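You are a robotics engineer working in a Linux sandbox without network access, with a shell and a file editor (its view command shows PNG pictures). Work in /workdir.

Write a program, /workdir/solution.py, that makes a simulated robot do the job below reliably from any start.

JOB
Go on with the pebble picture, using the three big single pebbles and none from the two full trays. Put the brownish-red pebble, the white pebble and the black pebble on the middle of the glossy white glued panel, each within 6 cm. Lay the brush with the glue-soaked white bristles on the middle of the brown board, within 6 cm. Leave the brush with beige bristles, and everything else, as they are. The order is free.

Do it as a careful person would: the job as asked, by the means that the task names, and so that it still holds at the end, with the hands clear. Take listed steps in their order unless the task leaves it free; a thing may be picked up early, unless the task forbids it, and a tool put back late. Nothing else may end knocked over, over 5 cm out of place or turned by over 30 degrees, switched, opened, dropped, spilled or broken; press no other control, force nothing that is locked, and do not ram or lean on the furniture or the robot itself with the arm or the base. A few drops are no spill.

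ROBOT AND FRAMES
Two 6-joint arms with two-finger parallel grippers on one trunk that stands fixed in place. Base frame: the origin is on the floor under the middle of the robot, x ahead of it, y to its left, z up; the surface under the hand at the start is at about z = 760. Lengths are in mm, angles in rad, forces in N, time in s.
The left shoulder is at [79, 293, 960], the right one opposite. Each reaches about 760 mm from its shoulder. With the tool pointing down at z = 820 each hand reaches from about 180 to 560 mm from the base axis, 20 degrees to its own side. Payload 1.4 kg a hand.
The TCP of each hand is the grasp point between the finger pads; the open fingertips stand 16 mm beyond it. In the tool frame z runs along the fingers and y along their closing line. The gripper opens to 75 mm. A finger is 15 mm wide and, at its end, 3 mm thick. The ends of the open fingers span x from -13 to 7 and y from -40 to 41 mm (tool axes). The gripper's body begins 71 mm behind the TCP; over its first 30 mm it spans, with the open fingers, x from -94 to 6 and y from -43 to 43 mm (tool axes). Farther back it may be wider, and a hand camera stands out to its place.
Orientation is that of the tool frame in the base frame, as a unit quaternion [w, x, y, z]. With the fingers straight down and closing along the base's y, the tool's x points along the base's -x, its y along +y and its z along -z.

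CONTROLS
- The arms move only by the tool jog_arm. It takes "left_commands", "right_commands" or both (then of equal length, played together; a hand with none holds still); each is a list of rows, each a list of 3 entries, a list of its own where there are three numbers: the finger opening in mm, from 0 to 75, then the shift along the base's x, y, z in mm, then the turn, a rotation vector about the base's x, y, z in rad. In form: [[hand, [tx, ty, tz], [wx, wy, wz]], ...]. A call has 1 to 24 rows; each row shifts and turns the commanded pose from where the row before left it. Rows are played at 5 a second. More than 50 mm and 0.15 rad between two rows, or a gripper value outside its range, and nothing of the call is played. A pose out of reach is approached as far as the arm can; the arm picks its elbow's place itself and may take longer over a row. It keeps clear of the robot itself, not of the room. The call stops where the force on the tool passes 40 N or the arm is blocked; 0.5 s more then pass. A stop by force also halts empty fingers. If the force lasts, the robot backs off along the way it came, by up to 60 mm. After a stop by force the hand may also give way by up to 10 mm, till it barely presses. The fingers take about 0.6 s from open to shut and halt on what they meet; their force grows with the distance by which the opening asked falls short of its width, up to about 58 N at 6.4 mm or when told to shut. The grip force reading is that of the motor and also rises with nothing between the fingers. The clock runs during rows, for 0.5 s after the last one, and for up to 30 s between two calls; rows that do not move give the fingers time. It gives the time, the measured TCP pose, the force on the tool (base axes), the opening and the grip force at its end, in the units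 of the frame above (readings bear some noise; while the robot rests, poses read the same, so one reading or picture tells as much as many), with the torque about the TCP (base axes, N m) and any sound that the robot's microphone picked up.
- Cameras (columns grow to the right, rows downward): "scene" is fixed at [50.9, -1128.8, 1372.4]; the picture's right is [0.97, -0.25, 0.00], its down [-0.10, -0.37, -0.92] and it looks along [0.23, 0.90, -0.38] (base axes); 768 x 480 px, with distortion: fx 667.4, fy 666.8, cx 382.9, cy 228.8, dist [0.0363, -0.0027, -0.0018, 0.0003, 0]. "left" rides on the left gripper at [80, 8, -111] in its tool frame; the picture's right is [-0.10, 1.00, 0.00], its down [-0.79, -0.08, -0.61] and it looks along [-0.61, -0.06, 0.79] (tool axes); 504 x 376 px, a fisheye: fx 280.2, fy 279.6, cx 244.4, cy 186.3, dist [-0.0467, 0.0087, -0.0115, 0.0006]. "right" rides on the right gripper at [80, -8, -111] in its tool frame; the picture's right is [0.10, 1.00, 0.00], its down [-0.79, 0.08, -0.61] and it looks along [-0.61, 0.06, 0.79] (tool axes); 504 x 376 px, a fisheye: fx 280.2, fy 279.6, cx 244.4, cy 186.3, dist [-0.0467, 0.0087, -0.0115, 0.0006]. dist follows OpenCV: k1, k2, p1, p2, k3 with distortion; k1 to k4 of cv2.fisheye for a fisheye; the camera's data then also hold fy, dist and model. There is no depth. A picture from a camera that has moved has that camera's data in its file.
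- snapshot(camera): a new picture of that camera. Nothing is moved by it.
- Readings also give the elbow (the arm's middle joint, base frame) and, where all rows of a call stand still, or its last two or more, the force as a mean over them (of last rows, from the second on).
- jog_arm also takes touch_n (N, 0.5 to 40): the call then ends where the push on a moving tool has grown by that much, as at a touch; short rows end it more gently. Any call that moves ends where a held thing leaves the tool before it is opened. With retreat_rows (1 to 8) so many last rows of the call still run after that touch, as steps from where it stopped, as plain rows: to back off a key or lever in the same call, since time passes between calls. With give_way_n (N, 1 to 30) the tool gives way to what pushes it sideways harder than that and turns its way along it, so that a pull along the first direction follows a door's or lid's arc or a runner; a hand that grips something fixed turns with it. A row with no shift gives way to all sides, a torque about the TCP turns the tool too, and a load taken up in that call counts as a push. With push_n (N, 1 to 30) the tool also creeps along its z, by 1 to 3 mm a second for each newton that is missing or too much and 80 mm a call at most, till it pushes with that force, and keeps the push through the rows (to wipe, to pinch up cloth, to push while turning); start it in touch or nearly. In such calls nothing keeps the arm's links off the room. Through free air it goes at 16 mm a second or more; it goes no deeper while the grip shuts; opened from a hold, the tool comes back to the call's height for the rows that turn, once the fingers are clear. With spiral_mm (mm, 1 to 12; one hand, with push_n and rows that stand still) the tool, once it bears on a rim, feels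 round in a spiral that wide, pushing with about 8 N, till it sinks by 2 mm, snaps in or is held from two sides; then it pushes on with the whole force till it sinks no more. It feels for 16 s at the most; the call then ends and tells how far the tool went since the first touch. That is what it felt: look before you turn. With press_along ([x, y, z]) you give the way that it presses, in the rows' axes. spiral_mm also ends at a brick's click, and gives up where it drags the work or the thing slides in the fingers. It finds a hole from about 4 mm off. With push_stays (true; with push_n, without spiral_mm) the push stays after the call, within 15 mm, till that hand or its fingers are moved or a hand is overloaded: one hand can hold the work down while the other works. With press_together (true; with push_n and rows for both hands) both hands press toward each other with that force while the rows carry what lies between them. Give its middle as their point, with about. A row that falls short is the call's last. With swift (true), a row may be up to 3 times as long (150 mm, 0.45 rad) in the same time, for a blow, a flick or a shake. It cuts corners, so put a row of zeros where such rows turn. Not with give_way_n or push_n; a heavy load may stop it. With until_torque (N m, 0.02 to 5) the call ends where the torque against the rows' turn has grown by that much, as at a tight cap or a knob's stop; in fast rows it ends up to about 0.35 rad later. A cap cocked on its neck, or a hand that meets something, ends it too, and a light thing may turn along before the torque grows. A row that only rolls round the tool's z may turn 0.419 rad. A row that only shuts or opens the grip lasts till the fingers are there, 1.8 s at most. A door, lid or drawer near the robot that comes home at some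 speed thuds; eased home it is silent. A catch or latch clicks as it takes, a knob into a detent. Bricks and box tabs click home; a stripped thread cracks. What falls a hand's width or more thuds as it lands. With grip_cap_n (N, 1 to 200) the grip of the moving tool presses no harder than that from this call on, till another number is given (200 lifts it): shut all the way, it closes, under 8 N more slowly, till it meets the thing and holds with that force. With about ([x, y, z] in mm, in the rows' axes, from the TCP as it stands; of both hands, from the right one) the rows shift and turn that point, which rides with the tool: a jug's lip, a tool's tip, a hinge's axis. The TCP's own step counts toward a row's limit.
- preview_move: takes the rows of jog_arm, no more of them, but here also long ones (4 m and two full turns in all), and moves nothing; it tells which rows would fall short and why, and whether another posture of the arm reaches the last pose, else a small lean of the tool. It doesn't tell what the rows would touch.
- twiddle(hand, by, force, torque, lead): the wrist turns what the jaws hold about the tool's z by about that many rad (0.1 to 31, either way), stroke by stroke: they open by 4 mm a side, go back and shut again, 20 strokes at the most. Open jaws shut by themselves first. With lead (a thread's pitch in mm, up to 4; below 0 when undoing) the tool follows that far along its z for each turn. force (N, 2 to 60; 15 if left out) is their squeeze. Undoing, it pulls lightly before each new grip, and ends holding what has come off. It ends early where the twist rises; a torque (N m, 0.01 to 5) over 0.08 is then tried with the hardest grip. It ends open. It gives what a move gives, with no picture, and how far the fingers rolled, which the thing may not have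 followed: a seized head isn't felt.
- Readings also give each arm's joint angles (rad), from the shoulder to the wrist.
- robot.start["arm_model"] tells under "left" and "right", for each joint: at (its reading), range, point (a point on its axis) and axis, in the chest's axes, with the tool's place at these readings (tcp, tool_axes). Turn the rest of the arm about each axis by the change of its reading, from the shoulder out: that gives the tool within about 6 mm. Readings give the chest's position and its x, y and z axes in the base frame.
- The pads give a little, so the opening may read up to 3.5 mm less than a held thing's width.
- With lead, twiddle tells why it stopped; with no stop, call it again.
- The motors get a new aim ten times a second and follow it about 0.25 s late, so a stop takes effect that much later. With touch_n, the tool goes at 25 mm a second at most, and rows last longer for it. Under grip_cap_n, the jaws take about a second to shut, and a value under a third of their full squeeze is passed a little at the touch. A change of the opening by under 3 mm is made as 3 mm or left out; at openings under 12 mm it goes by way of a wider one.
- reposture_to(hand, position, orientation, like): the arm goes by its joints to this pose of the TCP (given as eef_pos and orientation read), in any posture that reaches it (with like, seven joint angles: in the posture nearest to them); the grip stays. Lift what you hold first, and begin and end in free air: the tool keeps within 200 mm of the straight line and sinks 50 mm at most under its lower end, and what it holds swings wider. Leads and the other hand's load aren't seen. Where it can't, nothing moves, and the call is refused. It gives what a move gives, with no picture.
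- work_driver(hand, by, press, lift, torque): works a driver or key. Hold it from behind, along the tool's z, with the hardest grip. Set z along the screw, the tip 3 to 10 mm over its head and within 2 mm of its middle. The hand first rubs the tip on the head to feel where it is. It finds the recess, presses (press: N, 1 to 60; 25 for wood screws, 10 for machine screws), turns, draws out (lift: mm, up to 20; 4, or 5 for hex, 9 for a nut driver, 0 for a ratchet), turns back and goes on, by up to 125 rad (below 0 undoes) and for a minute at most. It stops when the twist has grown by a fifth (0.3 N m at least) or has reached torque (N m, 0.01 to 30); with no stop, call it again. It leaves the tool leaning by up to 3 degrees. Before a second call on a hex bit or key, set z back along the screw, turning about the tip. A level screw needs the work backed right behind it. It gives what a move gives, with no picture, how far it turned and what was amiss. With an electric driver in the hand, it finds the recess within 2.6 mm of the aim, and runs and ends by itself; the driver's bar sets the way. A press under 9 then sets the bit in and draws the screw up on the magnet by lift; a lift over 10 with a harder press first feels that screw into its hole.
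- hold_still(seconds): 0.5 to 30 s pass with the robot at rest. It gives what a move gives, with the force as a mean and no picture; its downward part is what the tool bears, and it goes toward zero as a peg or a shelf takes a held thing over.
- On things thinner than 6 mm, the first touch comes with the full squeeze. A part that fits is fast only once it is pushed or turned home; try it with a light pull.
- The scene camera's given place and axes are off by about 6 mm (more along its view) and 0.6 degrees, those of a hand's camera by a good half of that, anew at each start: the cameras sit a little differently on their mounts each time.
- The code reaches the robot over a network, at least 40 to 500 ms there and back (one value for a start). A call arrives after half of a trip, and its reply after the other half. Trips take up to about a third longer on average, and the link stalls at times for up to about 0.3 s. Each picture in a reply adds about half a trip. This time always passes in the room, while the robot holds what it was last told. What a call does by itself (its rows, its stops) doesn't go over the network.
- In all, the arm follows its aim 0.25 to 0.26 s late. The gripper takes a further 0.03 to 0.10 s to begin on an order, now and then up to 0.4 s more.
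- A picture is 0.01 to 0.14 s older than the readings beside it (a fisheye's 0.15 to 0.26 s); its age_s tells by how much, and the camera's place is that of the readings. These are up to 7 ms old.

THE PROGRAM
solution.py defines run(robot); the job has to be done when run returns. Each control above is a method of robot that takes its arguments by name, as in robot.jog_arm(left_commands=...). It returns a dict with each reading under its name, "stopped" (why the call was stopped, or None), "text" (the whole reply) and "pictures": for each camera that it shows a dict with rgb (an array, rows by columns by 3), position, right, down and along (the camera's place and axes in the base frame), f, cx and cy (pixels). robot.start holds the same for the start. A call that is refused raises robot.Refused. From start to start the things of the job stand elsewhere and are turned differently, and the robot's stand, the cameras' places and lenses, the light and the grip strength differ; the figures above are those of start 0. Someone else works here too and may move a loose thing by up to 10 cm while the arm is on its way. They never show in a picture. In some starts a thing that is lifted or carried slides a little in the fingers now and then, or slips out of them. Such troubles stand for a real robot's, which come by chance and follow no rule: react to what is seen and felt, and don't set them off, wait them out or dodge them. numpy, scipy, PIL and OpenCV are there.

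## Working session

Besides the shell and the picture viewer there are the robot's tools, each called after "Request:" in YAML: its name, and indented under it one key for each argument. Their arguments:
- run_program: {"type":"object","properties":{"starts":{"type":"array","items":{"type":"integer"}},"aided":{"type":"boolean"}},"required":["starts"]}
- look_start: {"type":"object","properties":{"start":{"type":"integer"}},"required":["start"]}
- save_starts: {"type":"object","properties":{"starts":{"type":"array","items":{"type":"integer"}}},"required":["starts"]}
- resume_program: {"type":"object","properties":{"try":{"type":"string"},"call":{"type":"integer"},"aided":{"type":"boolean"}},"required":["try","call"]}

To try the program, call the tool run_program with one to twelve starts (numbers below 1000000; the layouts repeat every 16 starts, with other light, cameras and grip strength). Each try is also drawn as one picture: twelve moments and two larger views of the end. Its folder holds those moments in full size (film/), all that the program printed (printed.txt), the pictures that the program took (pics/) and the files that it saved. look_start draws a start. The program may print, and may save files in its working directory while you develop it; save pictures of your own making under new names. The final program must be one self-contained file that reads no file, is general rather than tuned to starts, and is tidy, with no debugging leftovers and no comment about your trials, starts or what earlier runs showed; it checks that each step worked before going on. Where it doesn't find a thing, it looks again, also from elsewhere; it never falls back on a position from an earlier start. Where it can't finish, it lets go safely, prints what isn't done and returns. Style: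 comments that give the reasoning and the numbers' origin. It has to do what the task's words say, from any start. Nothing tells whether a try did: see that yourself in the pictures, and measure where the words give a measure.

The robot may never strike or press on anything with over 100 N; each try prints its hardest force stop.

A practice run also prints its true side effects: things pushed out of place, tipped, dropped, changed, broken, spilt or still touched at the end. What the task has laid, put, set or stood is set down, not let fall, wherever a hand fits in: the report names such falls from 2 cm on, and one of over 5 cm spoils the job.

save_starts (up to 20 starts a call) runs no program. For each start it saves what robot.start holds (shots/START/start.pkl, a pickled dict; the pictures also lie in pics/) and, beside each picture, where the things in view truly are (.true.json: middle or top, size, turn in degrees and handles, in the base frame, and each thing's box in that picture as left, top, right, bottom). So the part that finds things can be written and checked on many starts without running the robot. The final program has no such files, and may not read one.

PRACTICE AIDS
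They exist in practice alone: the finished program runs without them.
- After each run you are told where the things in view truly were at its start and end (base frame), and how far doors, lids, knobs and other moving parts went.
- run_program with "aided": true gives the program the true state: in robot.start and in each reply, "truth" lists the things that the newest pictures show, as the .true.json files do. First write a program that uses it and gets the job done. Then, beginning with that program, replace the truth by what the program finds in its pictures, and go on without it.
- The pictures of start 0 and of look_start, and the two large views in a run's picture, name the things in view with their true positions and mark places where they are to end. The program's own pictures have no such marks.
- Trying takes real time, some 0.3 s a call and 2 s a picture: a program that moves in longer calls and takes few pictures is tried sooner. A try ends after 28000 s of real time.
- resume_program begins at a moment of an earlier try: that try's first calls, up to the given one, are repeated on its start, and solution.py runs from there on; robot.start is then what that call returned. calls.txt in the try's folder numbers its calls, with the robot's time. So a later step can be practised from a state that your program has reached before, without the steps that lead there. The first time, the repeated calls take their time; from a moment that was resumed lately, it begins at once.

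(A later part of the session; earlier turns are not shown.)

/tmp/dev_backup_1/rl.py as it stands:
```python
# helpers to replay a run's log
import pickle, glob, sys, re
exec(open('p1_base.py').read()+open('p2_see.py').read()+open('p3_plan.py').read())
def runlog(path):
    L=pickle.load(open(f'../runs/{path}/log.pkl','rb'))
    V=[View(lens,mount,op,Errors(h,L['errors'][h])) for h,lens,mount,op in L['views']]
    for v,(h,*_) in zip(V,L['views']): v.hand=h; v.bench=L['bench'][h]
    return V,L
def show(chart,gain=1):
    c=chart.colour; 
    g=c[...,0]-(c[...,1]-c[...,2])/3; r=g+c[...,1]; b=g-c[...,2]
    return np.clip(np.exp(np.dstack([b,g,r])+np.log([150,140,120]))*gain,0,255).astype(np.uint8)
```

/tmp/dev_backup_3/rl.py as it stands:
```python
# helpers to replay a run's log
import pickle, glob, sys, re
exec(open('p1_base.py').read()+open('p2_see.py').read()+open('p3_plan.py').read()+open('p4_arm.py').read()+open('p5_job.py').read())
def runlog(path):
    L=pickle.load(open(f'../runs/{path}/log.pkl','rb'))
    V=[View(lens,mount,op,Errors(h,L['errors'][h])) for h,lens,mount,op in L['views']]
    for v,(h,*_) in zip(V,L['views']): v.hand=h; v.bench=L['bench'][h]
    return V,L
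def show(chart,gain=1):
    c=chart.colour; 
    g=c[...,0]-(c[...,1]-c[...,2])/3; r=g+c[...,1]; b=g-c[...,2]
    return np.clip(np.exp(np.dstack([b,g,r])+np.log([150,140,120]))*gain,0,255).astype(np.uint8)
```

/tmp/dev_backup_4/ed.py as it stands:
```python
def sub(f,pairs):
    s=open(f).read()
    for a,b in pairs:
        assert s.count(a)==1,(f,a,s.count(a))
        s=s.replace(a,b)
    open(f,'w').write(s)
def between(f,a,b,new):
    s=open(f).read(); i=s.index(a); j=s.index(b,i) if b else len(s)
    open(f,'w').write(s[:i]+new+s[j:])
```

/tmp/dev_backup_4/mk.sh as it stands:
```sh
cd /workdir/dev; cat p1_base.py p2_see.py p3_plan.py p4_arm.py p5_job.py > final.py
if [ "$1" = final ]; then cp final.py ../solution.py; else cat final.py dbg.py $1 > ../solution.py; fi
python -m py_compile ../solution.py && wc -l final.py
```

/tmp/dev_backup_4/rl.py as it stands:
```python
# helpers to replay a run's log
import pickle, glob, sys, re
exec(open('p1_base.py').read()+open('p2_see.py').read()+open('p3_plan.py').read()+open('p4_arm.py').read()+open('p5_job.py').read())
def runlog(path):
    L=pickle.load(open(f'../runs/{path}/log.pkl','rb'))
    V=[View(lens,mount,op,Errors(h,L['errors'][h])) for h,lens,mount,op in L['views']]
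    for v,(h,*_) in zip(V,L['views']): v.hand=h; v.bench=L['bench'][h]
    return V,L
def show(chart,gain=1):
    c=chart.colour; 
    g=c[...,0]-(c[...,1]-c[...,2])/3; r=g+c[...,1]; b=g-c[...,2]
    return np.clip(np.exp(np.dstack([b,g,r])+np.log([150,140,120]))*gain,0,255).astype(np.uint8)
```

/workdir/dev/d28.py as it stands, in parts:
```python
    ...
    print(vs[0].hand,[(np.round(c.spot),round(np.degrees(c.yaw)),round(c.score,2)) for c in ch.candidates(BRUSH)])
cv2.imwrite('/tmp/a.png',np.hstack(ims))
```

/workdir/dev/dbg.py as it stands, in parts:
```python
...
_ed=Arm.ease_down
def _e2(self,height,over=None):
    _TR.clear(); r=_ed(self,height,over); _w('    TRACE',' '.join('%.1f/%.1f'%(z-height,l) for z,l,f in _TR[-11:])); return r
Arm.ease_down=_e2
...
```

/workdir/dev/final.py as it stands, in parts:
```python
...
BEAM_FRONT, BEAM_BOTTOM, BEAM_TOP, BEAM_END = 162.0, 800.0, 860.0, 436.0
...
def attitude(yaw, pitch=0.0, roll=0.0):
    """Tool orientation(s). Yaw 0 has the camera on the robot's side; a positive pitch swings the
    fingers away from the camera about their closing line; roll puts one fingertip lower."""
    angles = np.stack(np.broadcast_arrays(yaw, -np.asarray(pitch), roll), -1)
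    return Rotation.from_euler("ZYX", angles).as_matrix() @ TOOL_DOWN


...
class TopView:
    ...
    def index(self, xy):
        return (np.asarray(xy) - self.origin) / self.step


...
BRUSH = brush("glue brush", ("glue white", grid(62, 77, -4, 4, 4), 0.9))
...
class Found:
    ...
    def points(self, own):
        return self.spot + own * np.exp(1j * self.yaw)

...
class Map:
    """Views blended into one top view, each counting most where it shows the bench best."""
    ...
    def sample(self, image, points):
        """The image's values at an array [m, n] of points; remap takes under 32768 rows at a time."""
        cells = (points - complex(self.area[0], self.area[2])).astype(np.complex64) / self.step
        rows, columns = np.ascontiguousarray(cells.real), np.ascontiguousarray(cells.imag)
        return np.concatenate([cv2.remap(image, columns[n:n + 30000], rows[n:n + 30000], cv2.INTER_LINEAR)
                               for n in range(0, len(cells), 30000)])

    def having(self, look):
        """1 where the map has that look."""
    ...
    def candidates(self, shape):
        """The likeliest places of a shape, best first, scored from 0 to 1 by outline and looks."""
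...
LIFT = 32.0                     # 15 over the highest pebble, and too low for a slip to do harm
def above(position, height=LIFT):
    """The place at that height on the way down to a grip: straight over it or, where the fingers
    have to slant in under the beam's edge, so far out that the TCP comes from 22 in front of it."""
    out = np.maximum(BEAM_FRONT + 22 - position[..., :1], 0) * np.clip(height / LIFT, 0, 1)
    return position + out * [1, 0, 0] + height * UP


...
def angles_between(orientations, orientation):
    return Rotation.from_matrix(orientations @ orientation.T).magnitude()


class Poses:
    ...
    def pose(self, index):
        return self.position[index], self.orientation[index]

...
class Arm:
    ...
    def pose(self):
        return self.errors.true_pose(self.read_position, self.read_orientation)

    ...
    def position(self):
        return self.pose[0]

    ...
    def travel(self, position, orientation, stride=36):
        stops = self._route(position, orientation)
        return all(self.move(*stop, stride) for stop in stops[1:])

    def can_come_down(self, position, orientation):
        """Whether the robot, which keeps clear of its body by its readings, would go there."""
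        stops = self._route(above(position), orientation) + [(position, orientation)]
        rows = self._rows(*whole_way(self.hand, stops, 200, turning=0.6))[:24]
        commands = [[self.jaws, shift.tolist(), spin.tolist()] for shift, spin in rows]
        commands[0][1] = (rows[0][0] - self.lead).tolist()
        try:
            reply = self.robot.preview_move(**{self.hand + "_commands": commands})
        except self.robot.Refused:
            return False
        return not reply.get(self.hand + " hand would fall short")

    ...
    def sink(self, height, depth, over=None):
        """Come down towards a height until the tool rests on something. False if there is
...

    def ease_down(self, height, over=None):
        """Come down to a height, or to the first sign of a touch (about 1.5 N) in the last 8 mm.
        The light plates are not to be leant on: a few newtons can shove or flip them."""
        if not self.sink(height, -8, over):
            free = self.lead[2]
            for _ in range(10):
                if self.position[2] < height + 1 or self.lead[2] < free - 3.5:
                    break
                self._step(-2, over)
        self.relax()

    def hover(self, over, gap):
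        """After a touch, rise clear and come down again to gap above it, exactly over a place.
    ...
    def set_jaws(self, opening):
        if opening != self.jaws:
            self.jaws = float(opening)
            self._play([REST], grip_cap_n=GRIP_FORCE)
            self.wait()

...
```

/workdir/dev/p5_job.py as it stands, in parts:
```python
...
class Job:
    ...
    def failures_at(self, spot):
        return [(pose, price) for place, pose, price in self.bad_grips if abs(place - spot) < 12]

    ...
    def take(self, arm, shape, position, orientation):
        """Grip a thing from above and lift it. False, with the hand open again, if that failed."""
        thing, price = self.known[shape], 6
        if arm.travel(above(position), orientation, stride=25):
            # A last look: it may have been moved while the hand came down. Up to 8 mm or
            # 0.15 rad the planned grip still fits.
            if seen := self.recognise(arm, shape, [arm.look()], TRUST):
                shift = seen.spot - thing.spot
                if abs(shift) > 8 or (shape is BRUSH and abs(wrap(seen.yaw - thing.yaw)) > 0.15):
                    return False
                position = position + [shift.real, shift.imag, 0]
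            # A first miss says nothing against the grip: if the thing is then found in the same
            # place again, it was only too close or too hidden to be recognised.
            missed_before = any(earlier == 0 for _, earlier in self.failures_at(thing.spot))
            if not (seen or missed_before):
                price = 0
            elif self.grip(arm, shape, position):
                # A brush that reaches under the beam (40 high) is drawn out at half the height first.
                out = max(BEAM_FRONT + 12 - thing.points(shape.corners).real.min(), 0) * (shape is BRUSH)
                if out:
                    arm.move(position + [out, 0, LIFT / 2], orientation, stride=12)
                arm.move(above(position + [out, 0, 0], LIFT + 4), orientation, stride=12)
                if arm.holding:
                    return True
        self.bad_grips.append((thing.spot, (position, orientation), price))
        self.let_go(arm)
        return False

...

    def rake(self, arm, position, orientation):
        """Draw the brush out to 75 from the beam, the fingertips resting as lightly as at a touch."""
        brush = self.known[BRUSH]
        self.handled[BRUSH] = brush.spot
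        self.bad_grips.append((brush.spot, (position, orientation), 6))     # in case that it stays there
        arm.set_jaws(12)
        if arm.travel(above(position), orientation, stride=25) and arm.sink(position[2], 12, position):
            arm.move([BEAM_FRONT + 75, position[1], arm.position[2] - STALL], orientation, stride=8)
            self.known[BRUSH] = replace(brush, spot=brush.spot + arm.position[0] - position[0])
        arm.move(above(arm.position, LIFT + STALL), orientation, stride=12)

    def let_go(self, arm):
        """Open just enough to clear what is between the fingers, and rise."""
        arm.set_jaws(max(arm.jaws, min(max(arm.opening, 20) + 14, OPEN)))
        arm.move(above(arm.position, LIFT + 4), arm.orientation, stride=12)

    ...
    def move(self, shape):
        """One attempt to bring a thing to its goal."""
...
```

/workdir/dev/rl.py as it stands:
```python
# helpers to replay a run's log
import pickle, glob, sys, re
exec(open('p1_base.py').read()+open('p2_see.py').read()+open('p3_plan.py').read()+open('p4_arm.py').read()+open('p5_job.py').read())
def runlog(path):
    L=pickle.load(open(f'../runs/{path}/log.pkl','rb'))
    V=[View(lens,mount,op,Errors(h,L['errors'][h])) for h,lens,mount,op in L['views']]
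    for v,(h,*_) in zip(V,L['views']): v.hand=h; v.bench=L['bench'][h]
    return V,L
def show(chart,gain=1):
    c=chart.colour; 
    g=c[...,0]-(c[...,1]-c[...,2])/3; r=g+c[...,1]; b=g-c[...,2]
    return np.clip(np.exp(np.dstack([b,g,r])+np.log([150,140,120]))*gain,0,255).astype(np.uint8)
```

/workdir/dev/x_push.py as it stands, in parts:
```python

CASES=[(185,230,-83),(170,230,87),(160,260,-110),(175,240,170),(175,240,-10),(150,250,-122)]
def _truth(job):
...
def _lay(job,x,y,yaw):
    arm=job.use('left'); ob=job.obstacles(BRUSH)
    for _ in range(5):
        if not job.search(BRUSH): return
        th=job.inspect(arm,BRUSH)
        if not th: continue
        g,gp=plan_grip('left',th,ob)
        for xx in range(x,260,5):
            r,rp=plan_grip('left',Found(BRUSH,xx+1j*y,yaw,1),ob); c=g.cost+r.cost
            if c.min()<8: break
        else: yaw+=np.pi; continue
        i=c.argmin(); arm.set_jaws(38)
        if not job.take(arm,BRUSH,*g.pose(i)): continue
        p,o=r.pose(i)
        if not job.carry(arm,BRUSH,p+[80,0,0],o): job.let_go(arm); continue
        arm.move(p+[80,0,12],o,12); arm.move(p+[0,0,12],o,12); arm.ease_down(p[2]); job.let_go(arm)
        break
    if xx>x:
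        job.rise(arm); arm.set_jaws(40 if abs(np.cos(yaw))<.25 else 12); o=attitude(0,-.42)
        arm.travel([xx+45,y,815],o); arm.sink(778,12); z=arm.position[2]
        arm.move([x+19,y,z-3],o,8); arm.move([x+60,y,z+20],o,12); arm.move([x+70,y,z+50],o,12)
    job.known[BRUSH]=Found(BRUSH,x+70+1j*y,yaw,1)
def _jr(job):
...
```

```bash
cd /workdir/dev; export OMP_NUM_THREADS=1; python - <<'E'
from ed import *
sub('p4_arm.py',[
("""    def can_come_down(self, position, orientation):
""","""    def come_over(self, position, orientation):
        \"\"\"Go to the place above a pose. False unless it got there, to twice the joints' friction:
        near its own body the robot cuts moves short.\"\"\"
        return (self.travel(above(position), orientation, stride=25)
                and np.linalg.norm(self.position - above(position)) < 18
                and angles_between(self.orientation, orientation) < 0.2)

    def can_come_down(self, position, orientation):
"""),
("""    def ease_down(self, height, over=None):
        \"\"\"Come down to a height, or to the first sign of a touch (about 1.5 N) in the last 8 mm.
        The light plates are not to be leant on: a few newtons can shove or flip them.\"\"\"
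        if not self.sink(height, -8, over):
            free = self.lead[2]
            for _ in range(10):
""","""    def ease_down(self, height, over=None, span=8):
        \"\"\"Come down to a height, or to the first sign of a touch (about 1.5 N) in the last span.
        The light plates are not to be leant on: a few newtons can shove or flip them.\"\"\"
        if not self.sink(height, -span, over):
            free = self.lead[2]
            for _ in range(span + 2):
"""),
])
sub('p5_job.py',[
("""        if arm.travel(above(position), orientation, stride=25):
            # A last look""","""        if arm.come_over(position, orientation):
            # A last look"""),
])
between('p5_job.py','    def rake(self','    def let_go(','''    def rake(self, arm, position, orientation):
        """Draw the brush out to 75 from the beam. The fingertips rest as lightly as may be, on the
        handle (8 high) or on the bench behind it, either known to 5; pressed down, they would stick."""
        brush = self.known[BRUSH]
        self.handled[BRUSH] = brush.spot
        arm.set_jaws(12)
        if arm.come_over(position, orientation):
            arm.ease_down(position[2] - 5, position, span=20)
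            deeper = 1 + 2 * min(len(self.failures_at(brush.spot)), 2)
            arm.move([BEAM_FRONT + 75, position[1], arm.position[2] - deeper], orientation, stride=8)
            self.known[BRUSH] = replace(brush, spot=brush.spot + 40)
        self.bad_grips.append((brush.spot, (position, orientation), 6))     # in case that it has stayed
        arm.move(above(arm.position, LIFT + 4), arm.orientation, stride=12)

''')
sub('x_push.py',[
("""arm.set_jaws(40 if abs(np.cos(yaw))<.25 else 12); o=attitude(0,-.42)
        arm.travel([xx+45,y,815],o); arm.sink(778,12); z=arm.position[2]
        arm.move([x+19,y,z-3],o,8); arm.move([x+60,y,z+20],o,12); arm.move([x+70,y,z+50],o,12)
""","""arm.set_jaws(40 if abs(np.cos(yaw))<.25 else 12); o=attitude(0,-.1)
        arm.travel([xx+45,y,815],o); arm.sink(778,12); z=arm.position[2]; arm.hover(np.array([xx+45,y,z]),3)
        arm.move([x+14,y,z+4],o,8); arm.move([x+50,y,z+25],o,12); arm.move([x+70,y,z+50],o,12)
"""),
("CASES=[(185,230,-83),(170,230,87),(160,260,-110),(175,240,170),(175,240,-10),(150,250,-122)]","CASES=[(185,200,-83),(172,200,87),(162,200,-110),(162,200,-90),(160,200,-122)]")])
E
bash mk.sh x_push.py; awk 'length>118' final.py
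```

```text
1386 final.py
```

Request:
run_program:
  starts: [16]
  aided: true

```text
start 16: the program crashed; ended at 195 s after 122 calls; force stops 0; side effects: none; picture: runs/036_start16/film.png
truly, at the start (base frame, mm): large veined round pebble middle [320.0, -117.0, 768.0], turned -68.0 degrees; glued panel top [521.0, -152.0, 768.0], turned 137.0 degrees; large chipped pebble middle [227.0, 85.0, 767.0], turned -111.0 degrees; large veined round pebble middle [240.0, -167.0, 766.0], turned 148.0 degrees; glue brush middle [299.0, 225.0, 764.0], turned 142.0 degrees; brown board top [488.0, 144.0, 768.0], turned 8.0 degrees; glued panel middle [523.0, -154.0, 764.0], turned 137.0 degrees; painted board middle [489.0, 139.0, 764.0], turned 8.0 degrees; paper sheet middle [550.0, -100.0, 760.0], its own corners [[402.0, 5.0, 760.0], [401.0, -205.0, 761.0], [698.0, -205.0, 761.0], [699.0, 5.0, 760.0]], 100% lying open; small long pebble middle [400.0, -378.0, 766.0], turned -166.0 degrees; veined round pebble middle [391.0, -390.0, 767.0], turned 66.0 degrees; chipped pebble middle [406.0, -390.0, 768.0], turned 111.0 degrees; large angular pebble middle [429.0, -391.0, 771.0], turned -136.0 degrees; long pebble middle [452.0, -380.0, 767.0], turned 14.0 degrees; long pebble middle [468.0, -379.0, 766.0], turned -156.0 degrees; round pebble middle [400.0, -406.0, 769.0], turned -29.0 degrees
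truly, at the end (base frame, mm): large veined round pebble middle [320.0, -117.0, 768.0], turned -68.0 degrees; glued panel top [521.0, -152.0, 768.0], turned 137.0 degrees; large chipped pebble middle [227.0, 85.0, 767.0], turned -111.0 degrees; large veined round pebble middle [240.0, -167.0, 766.0], turned 148.0 degrees; glue brush middle [186.0, 199.0, 764.0], turned -92.0 degrees; brown board top [488.0, 144.0, 768.0], turned 8.0 degrees; veined round pebble middle [391.0, -390.0, 767.0], turned 66.0 degrees; small veined round pebble middle [389.0, -414.0, 766.0], turned -67.0 degrees; round pebble middle [400.0, -406.0, 769.0], turned -29.0 degrees; speckled round pebble middle [399.0, -423.0, 767.0], turned -142.0 degrees; small chipped pebble middle [390.0, -445.0, 766.0], turned -116.0 degrees; small long pebble middle [400.0, -378.0, 766.0], turned -166.0 degrees; chipped pebble middle [406.0, -390.0, 768.0], turned 111.0 degrees; small veined round pebble middle [399.0, -437.0, 767.0], turned -80.0 degrees; speckled round pebble middle [400.0, -455.0, 767.0], turned 147.0 degrees; veined angular pebble middle [418.0, -414.0, 767.0], turned 40.0 degrees
m:glue  t=194
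Traceback (most recent call last):
  File "solution.py", line 1458, in run
    try: _run(_R(robot))
         ~~~~^^^^^^^^^^^
  File "solution.py", line 1383, in run
    job.run()
    ~~~~~~~^^
  File "solution.py", line 1498, in _jr
    if not job.on_goal(BRUSH): job.move(BRUSH)
                               ~~~~~~~~^^^^^^^
  File "solution.py", line 1432, in g
    _w(name.upper(),*[x.name if isinstance(x,Shape) else x if isinstance(x,str) else '' for x in a]); r=fn(self,*a,**k)
                                                                                                        ~~^^^^^^^^^^^^^
  File "solution.py", line 1351, in move
    self.rake(arm, *plan.grip)
    ~~~~~~~~~^^^^^^^^^^^^^^^^^
  File "solution.py", line 1432, in g
    _w(name.upper(),*[x.name if isinstance(x,Shape) else x if isinstance(x,str) else '' for x in a]); r=fn(self,*a,**k)
                                                                                                        ~~^^^^^^^^^^^^^
  File "solution.py", line 1291, in rake
    arm.ease_down(position[2] - 5, position, span=20)
    ~~~~~~~~~~~~~^^^^^^^^^^^^^^^^^^^^^^^^^^^^^^^^^^^^
TypeError: _e2() got an unexpected keyword argument 'span'
```

```bash
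cd /workdir/runs/036_start16; grep -A22 "RAKE" log.txt | grep -v "look\|relax\|set_jaws\|board\|MOVE\|INSPECT" | cut -c1-170 | head -120
```

```text
 188.4 #119 RAKE   
 194.6 #122     l move err [0.1 0.2 3.4] n 1 -> True [184.1 206.0 813.0] (-1 -24 0) op 11.9 gf 0 lead [0.1 -0.1 -3.4]
```

```bash
cd /workdir/dev; python - <<'E'
from ed import *
sub('dbg.py',[("def _e2(self,height,over=None):","def _e2(self,height,over=None,span=8):"),("r=_ed(self,height,over)","r=_ed(self,height,over,span)")])
E
bash mk.sh x_push.py
```

```text
1386 final.py
```

Request:
run_program:
  starts: [16]
  aided: true

```text
start 16: the program ran to its end; ended at 1538 s after 954 calls; force stops 0; side effects: none; picture: runs/037_start16/film.png
truly, at the start (base frame, mm): large veined round pebble middle [320.0, -117.0, 768.0], turned -68.0 degrees; glued panel top [521.0, -152.0, 768.0], turned 137.0 degrees; large chipped pebble middle [227.0, 85.0, 767.0], turned -111.0 degrees; large veined round pebble middle [240.0, -167.0, 766.0], turned 148.0 degrees; glue brush middle [299.0, 225.0, 764.0], turned 142.0 degrees; brown board top [488.0, 144.0, 768.0], turned 8.0 degrees; glued panel middle [523.0, -154.0, 764.0], turned 137.0 degrees; painted board middle [489.0, 139.0, 764.0], turned 8.0 degrees; paper sheet middle [550.0, -100.0, 760.0], its own corners [[402.0, 5.0, 760.0], [401.0, -205.0, 761.0], [698.0, -205.0, 761.0], [699.0, 5.0, 760.0]], 100% lying open; small long pebble middle [400.0, -378.0, 766.0], turned -166.0 degrees; veined round pebble middle [391.0, -390.0, 767.0], turned 66.0 degrees; chipped pebble middle [406.0, -390.0, 768.0], turned 111.0 degrees; large angular pebble middle [429.0, -391.0, 771.0], turned -136.0 degrees; long pebble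 middle [452.0, -380.0, 767.0], turned 14.0 degrees; long pebble middle [468.0, -379.0, 766.0], turned -156.0 degrees; round pebble middle [400.0, -406.0, 769.0], turned -29.0 degrees
truly, at the end (base frame, mm): large veined round pebble middle [320.0, -117.0, 768.0], turned -68.0 degrees; glued panel top [521.0, -152.0, 768.0], turned 137.0 degrees; large chipped pebble middle [227.0, 85.0, 767.0], turned -111.0 degrees; large veined round pebble middle [240.0, -167.0, 766.0], turned 148.0 degrees; glue brush middle [163.0, 205.0, 764.0], turned -91.0 degrees; brown board top [489.0, 144.0, 768.0], turned 8.0 degrees; paper sheet middle [550.0, -100.0, 760.0], its own corners [[402.0, 5.0, 760.0], [401.0, -205.0, 761.0], [698.0, -205.0, 761.0], [699.0, 5.0, 760.0]], 100% lying open; glued panel middle [523.0, -154.0, 764.0], turned 137.0 degrees; paint brush middle [385.0, 399.0, 764.0], turned 88.0 degrees; painted board middle [489.0, 138.0, 764.0], turned 8.0 degrees; unpainted slat middle [480.0, 500.0, 764.0], turned -89.0 degrees; small round pebble middle [489.0, -380.0, 767.0], turned -137.0 degrees; speckled angular pebble middle [506.0, -381.0, 768.0], turned -110.0 degrees; long pebble middle [468.0, -379.0, 766.0], turned -156.0 degrees; long pebble middle [452.0, -380.0, 767.0], turned 14.0 degrees; speckled round pebble middle [523.0, -388.0, 768.0], turned 62.0 degrees
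case 185 200 -83 | [190.0, 204.0, 764.0] yaw -94.0 tilt 0 | m:glue  RAKE m:glue  RAKE m:glue  m:glue  | True [487.0, 142.0, 772.0] yaw -95.0 tilt 0
case 172 200 87 | [176.0, 193.0, 764.0] yaw 94.0 tilt 0 | m:glue  RAKE m:glue  m:glue  RAKE m:glue  m:glue  RAKE m:glue  m:glue  | True [488.0, 149.0, 772.0] yaw -141.0 tilt 0
case 162 200 -110 | [163.0, 205.0, 764.0] yaw -91.0 tilt 0 | unseen:glue brus m:glue  s:l s:r m:glue  s:l s:r m:glue  s:l s:r m:glue  m:glue  m:glue  m:glue  | False [163.0, 205.0, 764.0] yaw -91.0 tilt 0
case 162 200 -90 | [163.0, 205.0, 764.0] yaw -91.0 tilt 0 | s:l s:r m:glue  s:l s:r m:glue  s:l s:r m:glue  m:glue  m:glue  m:glue  m:glue  | False [163.0, 205.0, 764.0] yaw -91.0 tilt 0
case 160 200 -122 | [163.0, 205.0, 764.0] yaw -91.0 tilt 0 | s:l s:r m:glue  s:l s:r m:glue  s:l s:r m:glue  m:glue  m:glue  m:glue  m:glue  | False [163.0, 205.0, 764.0] yaw -91.0 tilt 0
Not done: the brownish-red pebble was not seen on the middle of the glued panel.
Not done: the white pebble was not seen on the middle of the glued panel.
Not done: the black pebble was not seen on the middle of the glued panel.
Not done: the glue brush was not seen on the middle of the brown board.
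 t=1535
```

```bash
cd /workdir/runs/037_start16; grep -A22 "RAKE" log.txt | grep -v "look\|relax\|set_jaws\|board\|MOVE\|INSPECT" | cut -c1-170 | head -120
```

```text
 183.2 #115 RAKE   
 188.8 #118     l move err [2.3 -0.7 1.4] n 1 -> True [186.3 208.8 811.1] (0 -24 0) op 12.2 gf 0 lead [-2.3 0.7 -1.5]
 192.8 #122     l sink dz 17.3 n 4 -> False [179.9 210.2 790.0] (0 -24 0) op 12.2 gf 0 lead [-1.8 -0.7 -0.4]
 198.6 #127     l ease_down dz 15.0 n 9 -> None [178.4 209.0 787.6] (0 -24 0) op 12.2 gf 0 lead [-3.0 -0.2 -2.8]
 198.6 #127     TRACE 33.4/-1.5 28.1/-1.1 22.7/-0.8 17.3/-0.4 16.1/-1.2 14.8/-1.9 14.5/-3.6 14.7/-5.8
 201.8 #128     l move err [0.3 -2.2 0.1] n 1 -> True [237.3 207.3 786.7] (0 -24 -1) op 12.2 gf 0 lead [-0.4 2.2 -0.3]
 203.8 #129     l move err [-2.2 -0.2 -3.4] n 1 -> True [235.1 207.1 819.3] (0 -25 0) op 12.2 gf 0 lead [2.3 0.3 3.7]
 210.2 #132     l move err [-0.9 1.1 1.3] n 1 -> True [429.1 102.2 934.9] (40 0 0) op 74.9 gf 0 lead [0.9 -1.1 -1.4]
 218.9 #136     l move err [2.2 -1.0 0.3] n 2 -> True [229.3 231.2 904.4] (-89 0 1) op 74.9 gf 0 lead [-2.3 1.1 -0.5]
 218.9 #138   find glue brush [14] 760.0 (227+205j) => 202.2 205.1 yaw 264  score 0.92
 224.8 #141      TEXT left hand would fall short: row 2 (row 2: the arm would meet the robot's body; short by 30.0 mm and 0.0 rad; no clear posture reaches the last pose 
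 224.8 #141     l can_come_down err [20.4 29.0 124.8] n 1 -> False [228.7 230.5 904.4] (-89 0 1) op 36.8 gf 0 lead [-1.7 1.9 -0.5]
 224.8 #142     l can_come_down err [45.5 27.3 126.8] n 1 -> True [228.7 230.5 904.4] (-89 0 1) op 36.8 gf 0 lead [-1.7 1.9 -0.5]
 224.8 #142 RAKE   
 235.4 #146     l move err [2.0 -0.0 0.6] n 2 -> True [186.0 203.1 810.3] (-1 -24 0) op 12.2 gf 0 lead [-2.0 0.0 -0.8]
 239.5 #150     l sink dz 17.5 n 4 -> False [183.9 203.3 790.1] (-1 -24 0) op 12.2 gf 0 lead [-1.4 -0.6 -0.6]
 247.4 #157     l ease_down dz 9.4 n 11 -> None [182.8 202.6 782.0] (-1 -24 0) op 12.2 gf 0 lead [-1.7 -0.2 -2.8]
 247.4 #157     TRACE 32.9/-1.0 27.8/-0.9 22.6/-0.7 17.5/-0.6 15.7/-0.8 13.8/-0.9 11.9/-0.9 10.1/-1.2 9.0/-2.2 9.1/-4.2
 250.7 #158     l move err [-6.4 -1.5 4.5] n 1 -> True [230.6 201.7 783.5] (0 -25 0) op 12.2 gf 0 lead [6.6 1.4 -4.3]
 252.7 #159     l move err [-0.8 -0.6 -3.2] n 1 -> True [229.7 201.0 816.3] (0 -25 0) op 12.2 gf 0 lead [0.7 0.8 3.2]
 258.8 #162     l move err [-0.3 1.3 2.2] n 1 -> True [429.2 97.9 935.8] (40 0 0) op 74.9 gf 0 lead [0.3 -1.3 -2.2]
 267.7 #166     l move err [0.4 -0.3 -0.7] n 2 -> True [242.6 232.6 903.4] (-89 0 1) op 74.9 gf 0 lead [-0.4 0.4 0.6]
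 267.7 #168   find glue brush [16] 760.0 (242+205j) => 242.0 203.6 yaw 265  score 0.94
 273.1 #171     l can_come_down err [0.7 33.9 126.3] n 1 -> True [242.3 232.5 903.3] (-89 0 1) op 36.8 gf 0 lead [-0.1 0.5 0.7]
 273.1 #171 TAKE  glue brush  
 276.0 #172     l move err [0.8 -1.6 1.4] n 1 -> True [242.4 197.1 810.4] (-95 0 0) op 36.8 gf 0 lead [-0.8 1.6 -1.5]
--
 465.6 #310 RAKE   
 470.9 #313     l move err [-2.8 1.6 -1.3] n 1 -> True [219.2 220.2 904.2] (-120 -1 0) op 11.9 gf 0 lead [2.9 -1.6 1.5]
 478.6 #315     l move err [1.2 0.1 2.4] n 2 -> True [223.2 183.5 812.0] (0 -23 1) op 11.9 gf 0 lead [-1.1 0.0 -2.4]
 480.2 #316     l move err [-0.5 1.6 -0.2] n 1 -> True [183.5 185.0 809.4] (1 -25 1) op 11.9 gf 0 lead [0.6 -1.7 0.5]
 484.3 #320     l sink dz 19.8 n 4 -> False [178.9 183.3 792.5] (0 -24 0) op 11.9 gf 0 lead [-2.1 -1.0 -2.8]
 491.2 #326     l ease_down dz 14.8 n 10 -> None [173.8 182.5 787.4] (0 -25 0) op 11.9 gf 0 lead [0.7 -0.4 -3.2]
 491.2 #326     TRACE 33.8/-1.7 29.5/-2.5 24.3/-2.3 19.8/-2.8 18.1/-3.1 15.3/-2.3 14.8/-3.8 14.4/-5.4 14.1/-7.1
 494.7 #327     l move err [-1.9 -1.2 1.8] n 1 -> True [235.1 182.2 788.2] (0 -24 -1) op 11.9 gf 0 lead [1.8 1.1 -1.9]
 496.7 #328     l move err [-4.4 1.3 -2.0] n 1 -> True [230.7 183.5 822.2] (0 -25 0) op 11.9 gf 0 lead [4.5 -1.3 2.3]
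 504.9 #331     l move err [-1.1 -0.3 1.7] n 1 -> True [472.3 241.1 923.6] (-80 8 1) op 74.9 gf 0 lead [1.0 0.3 -1.9]
 509.4 #334     l move err [1.7 -0.8 0.8] n 1 -> True [215.7 222.3 904.8] (-90 1 0) op 74.9 gf 0 lead [-1.8 0.7 -0.9]
 509.4 #336   find glue brush [25] 760.0 (214+195j) => 176.7 194.7 yaw 91 EDGE score 0.71
--
 546.0 #353 RAKE   
 551.1 #356     l move err [-4.8 2.1 -2.1] n 1 -> True [217.2 199.8 904.0] (-150 -8 0) op 11.9 gf 0 lead [5.1 -1.9 2.4]
 559.8 #358     l move err [-1.5 0.3 1.0] n 2 -> True [220.5 191.0 810.7] (-1 -24 1) op 11.9 gf 0 lead [1.7 -0.2 -1.0]
 561.5 #359     l move err [-3.4 1.3 -0.9] n 1 -> True [180.6 192.1 808.7] (1 -25 0) op 11.9 gf 0 lead [3.4 -1.4 1.1]
 565.5 #363     l sink dz 16.8 n 4 -> False [177.7 190.5 789.5] (0 -24 0) op 11.9 gf 0 lead [-0.0 0.1 0.2]
 570.3 #367     l ease_down dz 14.7 n 8 -> None [174.2 191.0 787.3] (0 -24 0) op 11.9 gf 0 lead [0.4 -0.7 -2.6]
 570.3 #367     TRACE 32.8/-0.8 27.6/-0.7 22.1/-0.1 16.8/0.2 15.3/-0.3 15.0/-2.0 14.6/-3.6
 573.7 #368     l move err [-3.6 -2.8 -0.7] n 1 -> True [233.4 187.9 783.6] (1 -24 0) op 11.9 gf 0 lead [3.5 3.0 0.7]
 575.8 #369     l move err [-4.4 0.4 -3.8] n 1 -> True [229.0 188.2 815.8] (0 -25 0) op 11.9 gf 0 lead [4.5 -0.3 4.1]
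 584.0 #372     l move err [-4.2 -1.4 1.1] n 1 -> True [469.8 240.1 923.0] (-80 8 1) op 74.5 gf 0 lead [4.2 1.5 -1.0]
 588.9 #375     l move err [-0.6 -2.4 -0.2] n 1 -> True [216.7 221.1 903.8] (-90 1 -1) op 74.5 gf 0 lead [0.6 2.4 0.2]
 588.9 #377   find glue brush [30] 760.0 (217+196j) => 186.7 193.8 yaw 95  score 0.90
--
 597.1 #383 RAKE   
 602.5 #386     l move err [-4.7 1.8 -2.3] n 1 -> True [217.3 222.0 900.8] (-80 -1 0) op 11.9 gf 0 lead [4.7 -1.7 2.5]
 607.1 #387     l move err [-0.3 0.4 1.2] n 1 -> True [221.7 182.4 810.8] (-1 -7 1) op 11.9 gf 0 lead [0.5 -0.2 -1.3]
 608.7 #388     l move err [-1.5 2.5 -1.9] n 1 -> True [182.5 184.5 807.6] (0 -9 1) op 11.9 gf 0 lead [1.5 -2.5 2.2]
 612.8 #392     l sink dz 16.5 n 4 -> False [180.5 182.1 789.0] (1 -8 0) op 11.9 gf 0 lead [-0.0 -0.5 0.5]
 618.7 #397     l ease_down dz 13.0 n 9 -> None [179.9 181.4 785.6] (1 -8 0) op 11.9 gf 1 lead [-2.1 1.0 -2.6]
 618.7 #397     TRACE 32.3/-0.4 27.2/-0.2 21.7/0.3 16.5/0.5 14.7/0.3 13.4/-0.4 13.0/-2.1 12.9/-4.1
 621.9 #398     l move err [-6.7 -0.5 2.3] n 1 -> True [230.3 181.6 784.9] (0 -9 0) op 11.9 gf 0 lead [6.9 0.5 -2.1]
 623.9 #399     l move err [-5.7 1.3 -3.5] n 1 -> True [224.6 182.9 817.4] (0 -9 0) op 11.9 gf 0 lead [5.7 -1.2 3.6]
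 630.3 #402     l move err [-3.8 -0.0 -0.9] n 1 -> True [425.9 220.8 921.1] (-49 9 0) op 74.9 gf 0 lead [3.7 0.1 0.8]
 634.8 #405     l move err [-2.1 -1.6 -0.3] n 1 -> True [220.0 219.7 903.7] (-80 0 0) op 74.9 gf 0 lead [2.1 1.6 0.3]
 634.8 #407   find glue brush [33] 760.0 (227+194j) => 223.3 192.9 yaw 98  score 0.93
 639.6 #410     l can_come_down err [-2.5 22.3 126.8] n 1 -> True [220.0 220.2 903.8] (-80 0 0) op 37.8 gf 0 lead [2.1 1.1 0.2]
```

```bash
cd /workdir/dev; export OMP_NUM_THREADS=1; grep "find glue" ../runs/037_start16/log.txt | tail -28 | head -12 | cut -c1-140
cat > d31.py <<'E'
exec(open('rl.py').read())
import sys
V,L=runlog('037_start16')
log=open('../runs/037_start16/log.txt').read()
seg=log[log.index('CASE 162 200 -110'):]; seg=seg[seg.index('GO\n'):]
sets=[eval(m) for m in re.findall(r'find glue brush (\[.*?\])',seg)]
sets=[s for s in sets if V[s[0]].hand=='left'][:8]
ims=[]
for s in sets:
    vs=[V[i] for i in s]
    ch=Map(vs,(120,230,90,320),766,1.25,vs[0].bench)
    im=show(ch,1.8)*ch.seen[...,None]
    w=ch.having('wood')
    im=np.hstack([im,np.dstack([w*255]*3)])
    ims.append(cv2.resize(im.astype(np.uint8),None,fx=1.6,fy=1.6))
    pts=np.array([[163+1j*y for y in range(190,280,10)]])
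    print(s,np.round(np.median(ch.sample(ch.colour,pts)[0],0),2),[(np.round(c.spot),round(np.degrees(c.yaw)),round(c.score,2)) for c in ch.candidates(BRUSH)])
cv2.imwrite('/tmp/a.png',np.hstack([np.vstack(ims[:4]),np.vstack(ims[4:8])]))
E
python d31.py
```

```text
 634.8 #407   find glue brush [33] 760.0 (227+194j) => 223.3 192.9 yaw 98  score 0.93
 642.3 #413   find glue brush [34] 760.0 (223+193j) => 222.2 194.0 yaw 98  score 0.93
 699.6 #459   find glue brush [35] 768.0 (483+148j) => 485.3 148.6 yaw 218  score 0.96
 703.6 #463   find glue brush [36] 768.0 (485+149j) => 485.0 148.8 yaw 218  score 0.96
 711.7 #468   find glue brush [37] 768.0 (485+149j) => 484.4 149.0 yaw 218  score 0.98
 807.3 #537   find glue brush [39] 760.0 (232+200j) => None
 812.2 #540   find glue brush [40] 760.0 (232+200j) => None
 812.2 #540   find glue brush [39, 40] 760.0 (232+200j) => None
 817.0 #543   find glue brush [41] 760.0 (232+200j) => None
 817.0 #543   find glue brush [39, 40, 41] 760.0 (232+200j) => None
 848.6 #564   find glue brush [42, 43, 44, 45, 46, 47, 48] 760.0 None => 157.9 187.5 yaw 264  score 0.49
 894.0 #587   find glue brush [49, 50, 51, 52, 53, 54, 55] 760.0 None => None
[39] [-1.14  0.31  0.43] []
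[40] [-4.87  0.09 -0.02] []
[39, 40] [-1.14  0.31  0.43] []
[41] [-3.33  0.17  0.15] []
[39, 40, 41] [-1.13  0.31  0.43] []
[42, 43, 44, 45, 46, 47, 48] [-1.07  0.31  0.47] [(np.complex128(163+207j), 269, 0.53), (np.complex128(159+188j), 265, 0.48), (np.complex128(158+220j), 274, 0.16), (np.complex128(160+260j), 271, 0.13), (np.complex128(162+245j), 90, 0.01)]
[56, 57, 58, 59, 60, 61, 62] [-1.01  0.31  0.44] [(np.complex128(160+190j), 265, 0.46), (np.complex128(163+207j), 269, 0.44), (np.complex128(162+245j), 92, 0.18), (np.complex128(160+260j), 271, 0.09)]
[70, 71, 72, 73, 74, 75, 76] [-1.11  0.31  0.45] [(np.complex128(163+207j), 269, 0.33), (np.complex128(162+190j), 268, 0.21), (np.complex128(162+245j), 92, 0.18)]
```

View /tmp/a.png

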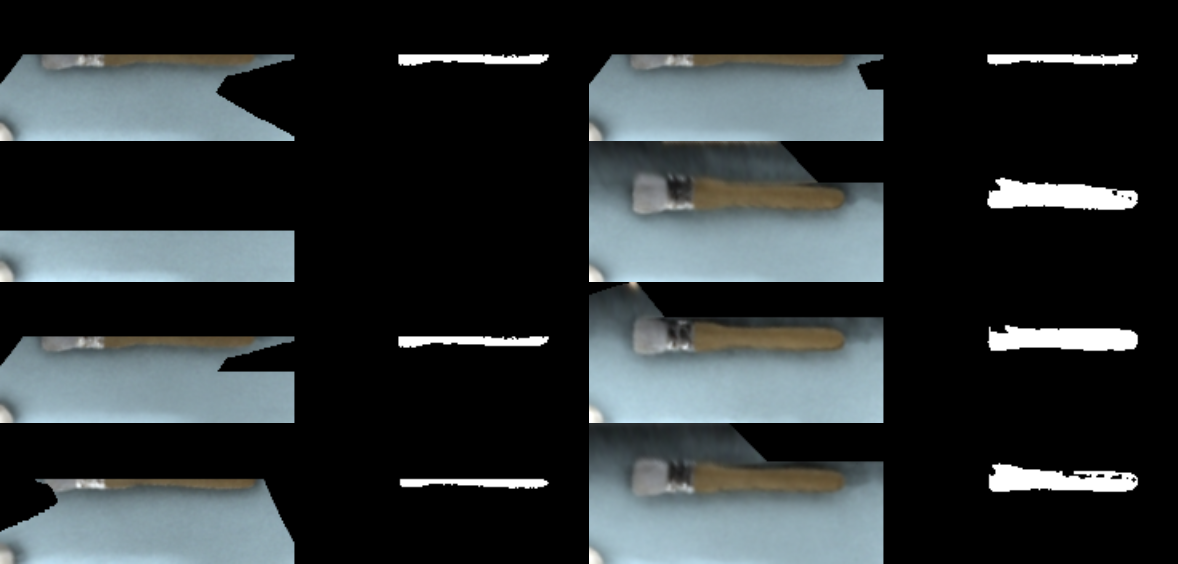

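```bash
cd /workdir/dev; export OMP_NUM_THREADS=1; cat > d32.py <<'E'
exec(open('rl.py').read())
import os
xs=[150,156,162,168,174,180,190,200,220,250]
print('x    ',*['%5d'%x for x in xs])
for d in sorted(glob.glob('../runs/025*')+glob.glob('../runs/029*'))[::2]+['037_start16']:
    V,L=runlog(os.path.basename(d)); vs=V[:7]
    ch=Map(vs,(140,260,0,400),760,2,vs[0].bench)
    c=np.array([np.median(ch.colour[(x-140)//2][ch.seen[(x-140)//2]],0) if ch.seen[(x-140)//2].any() else [np.nan]*3 for x in xs])
    print(d[-5:],*['%5.2f'%v for v in c[:,0]],'| tint at 156, 168',np.round(c[1,1:],2),np.round(c[3,1:],2))
V,L=runlog('037_start16')
for s in (range(42,49),range(56,63),range(70,77)):
    vs=[V[i] for i in s]; ch=Map(vs,(120,230,90,320),766,1.25,vs[0].bench); f=Found(BRUSH,163+207j,np.radians(269),1)
    print([(l,np.round(np.percentile(ch.sample(ch.colour,f.points(p)[None])[0],[10,50,90],axis=0).T,2).tolist()) for l,p,_ in BRUSH.parts])
E
python d32.py
```

```text
x       150   156   162   168   174   180   190   200   220   250Traceback (most recent call last):
  File "/workdir/dev/d32.py", line 6, in <module>
    V,L=runlog(os.path.basename(d)); vs=V[:7]
        ~~~~~~^^^^^^^^^^^^^^^^^^^^^
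  File "<string>", line 5, in runlog
FileNotFoundError: [Errno 2] No such file or directory: '../runs/025_start1008/log.pkl'
```

```bash
cd /workdir/dev; export OMP_NUM_THREADS=1; ls ../runs/*/log.pkl | cut -d/ -f3 | tr '\n' ' '; sed -i "s#sorted(glob.glob('../runs/025\*')+glob.glob('../runs/029\*'))\[::2\]#[os.path.dirname(p) for p in sorted(glob.glob('../runs/02*/log.pkl'))][::3]#" d32.py; python d32.py
```

```text
003_start1 003_start3 003_start7 005_start18 005_start20 005_start21 005_start24 005_start25 005_start26 005_start27 005_start28 005_start31 005_start33 005_start6 005_start9 006_start0 009_start0 009_start2 010_start101 010_start103 010_start104 010_start106 011_start112 011_start113 011_start115 011_start116 011_start117 011_start118 012_start119 012_start121 012_start123 012_start124 012_start125 012_start126 012_start127 012_start132 013_start126 014_start140 014_start141 014_start142 014_start143 014_start144 014_start146 016_start140 016_start143 016_start147 016_start149 016_start151 016_start152 019_start151 019_start152 019_start160 019_start161 019_start162 019_start163 020_start152 021_start164 021_start167 022_start165 022_start166 022_start168 022_start170 022_start171 022_start173 023_start169 023_start172 023_start174 023_start175 023_start177 023_start180 026_start1010 026_start1026 026_start1042 027_start1010 028_start1010 029_start1010 029_start1034 029_start1035 029_start1036 029_start1037 029_start1058 029_start1074 029_start1090 029_start1106 032_start2011 032_start2015 034_start3014 035_start0 036_start16 037_start16 x       150   156   162   168   174   180   190   200   220   250
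rt152 -1.10 -0.97 -0.83 -0.73 -0.66 -0.62 -0.56 -0.52 -0.42 -0.16 | tint at 156, 168 [-0.01  0.01] [-0.01  0.01]
rt165 -0.57 -0.62 -0.76 -0.70 -0.62 -0.58 -0.53 -0.49 -0.41 -0.11 | tint at 156, 168 [0.23 0.15] [-0.02 -0.01]
rt170 -1.11 -0.97 -0.81 -0.69 -0.62 -0.56 -0.50 -0.44 -0.37 -0.08 | tint at 156, 168 [0.   0.03] [0.   0.03]
rt169 -1.09 -0.98 -0.85 -0.72 -0.64 -0.58 -0.51 -0.48 -0.40 -0.08 | tint at 156, 168 [-0.01  0.03] [-0.01  0.03]
rt175 -0.50 -0.59 -0.64 -0.58 -0.55 -0.51 -0.46 -0.40 -0.26  0.00 | tint at 156, 168 [0.12 0.06] [-0.02  0.  ]
t1010 -1.10 -0.96 -0.82 -0.69 -0.61 -0.57 -0.51 -0.48 -0.37 -0.14 | tint at 156, 168 [-0.01  0.  ] [-0.    0.01]
t1010 -1.13 -1.01 -0.83 -0.70 -0.62 -0.57 -0.51 -0.48 -0.38 -0.10 | tint at 156, 168 [-0.01  0.  ] [-0.    0.01]
t1034 -1.06 -0.96 -0.77 -0.66 -0.57 -0.51 -0.45 -0.41 -0.32 -0.08 | tint at 156, 168 [0.01 0.02] [0.   0.03]
t1037 -1.01 -0.91 -0.79 -0.69 -0.62 -0.56 -0.50 -0.45 -0.35 -0.07 | tint at 156, 168 [-0.  0.] [-0.  0.]
t1090 -1.04 -0.94 -0.79 -0.64 -0.57 -0.51 -0.44 -0.41 -0.30 -0.15 | tint at 156, 168 [-0.01  0.01] [-0.01  0.01]
art16 -1.08 -0.95 -0.77 -0.61 -0.55 -0.50 -0.45 -0.42 -0.35 -0.07 | tint at 156, 168 [-0.    0.02] [0.   0.02]
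[('wood', [[-1.17, -1.06, -0.98], [0.29, 0.32, 0.33], [0.41, 0.46, 0.5]]), ('metal', [[-1.82, -1.5, -0.98], [0.14, 0.16, 0.18], [0.07, 0.1, 0.13]]), ('glue white', [[-0.73, -0.61, -0.53], [0.13, 0.13, 0.14], [0.04, 0.05, 0.06]])]
[('wood', [[-1.1, -1.03, -0.91], [0.29, 0.31, 0.33], [0.4, 0.46, 0.5]]), ('metal', [[-2.11, -1.46, -0.91], [0.14, 0.17, 0.2], [0.07, 0.09, 0.11]]), ('glue white', [[-0.73, -0.6, -0.54], [0.13, 0.13, 0.14], [0.04, 0.05, 0.06]])]
[('wood', [[-1.19, -1.1, -1.0], [0.29, 0.32, 0.33], [0.41, 0.46, 0.49]]), ('metal', [[-1.95, -1.64, -1.0], [0.15, 0.17, 0.18], [0.06, 0.1, 0.12]]), ('glue white', [[-0.73, -0.62, -0.55], [0.13, 0.14, 0.15], [0.04, 0.05, 0.06]])]
```

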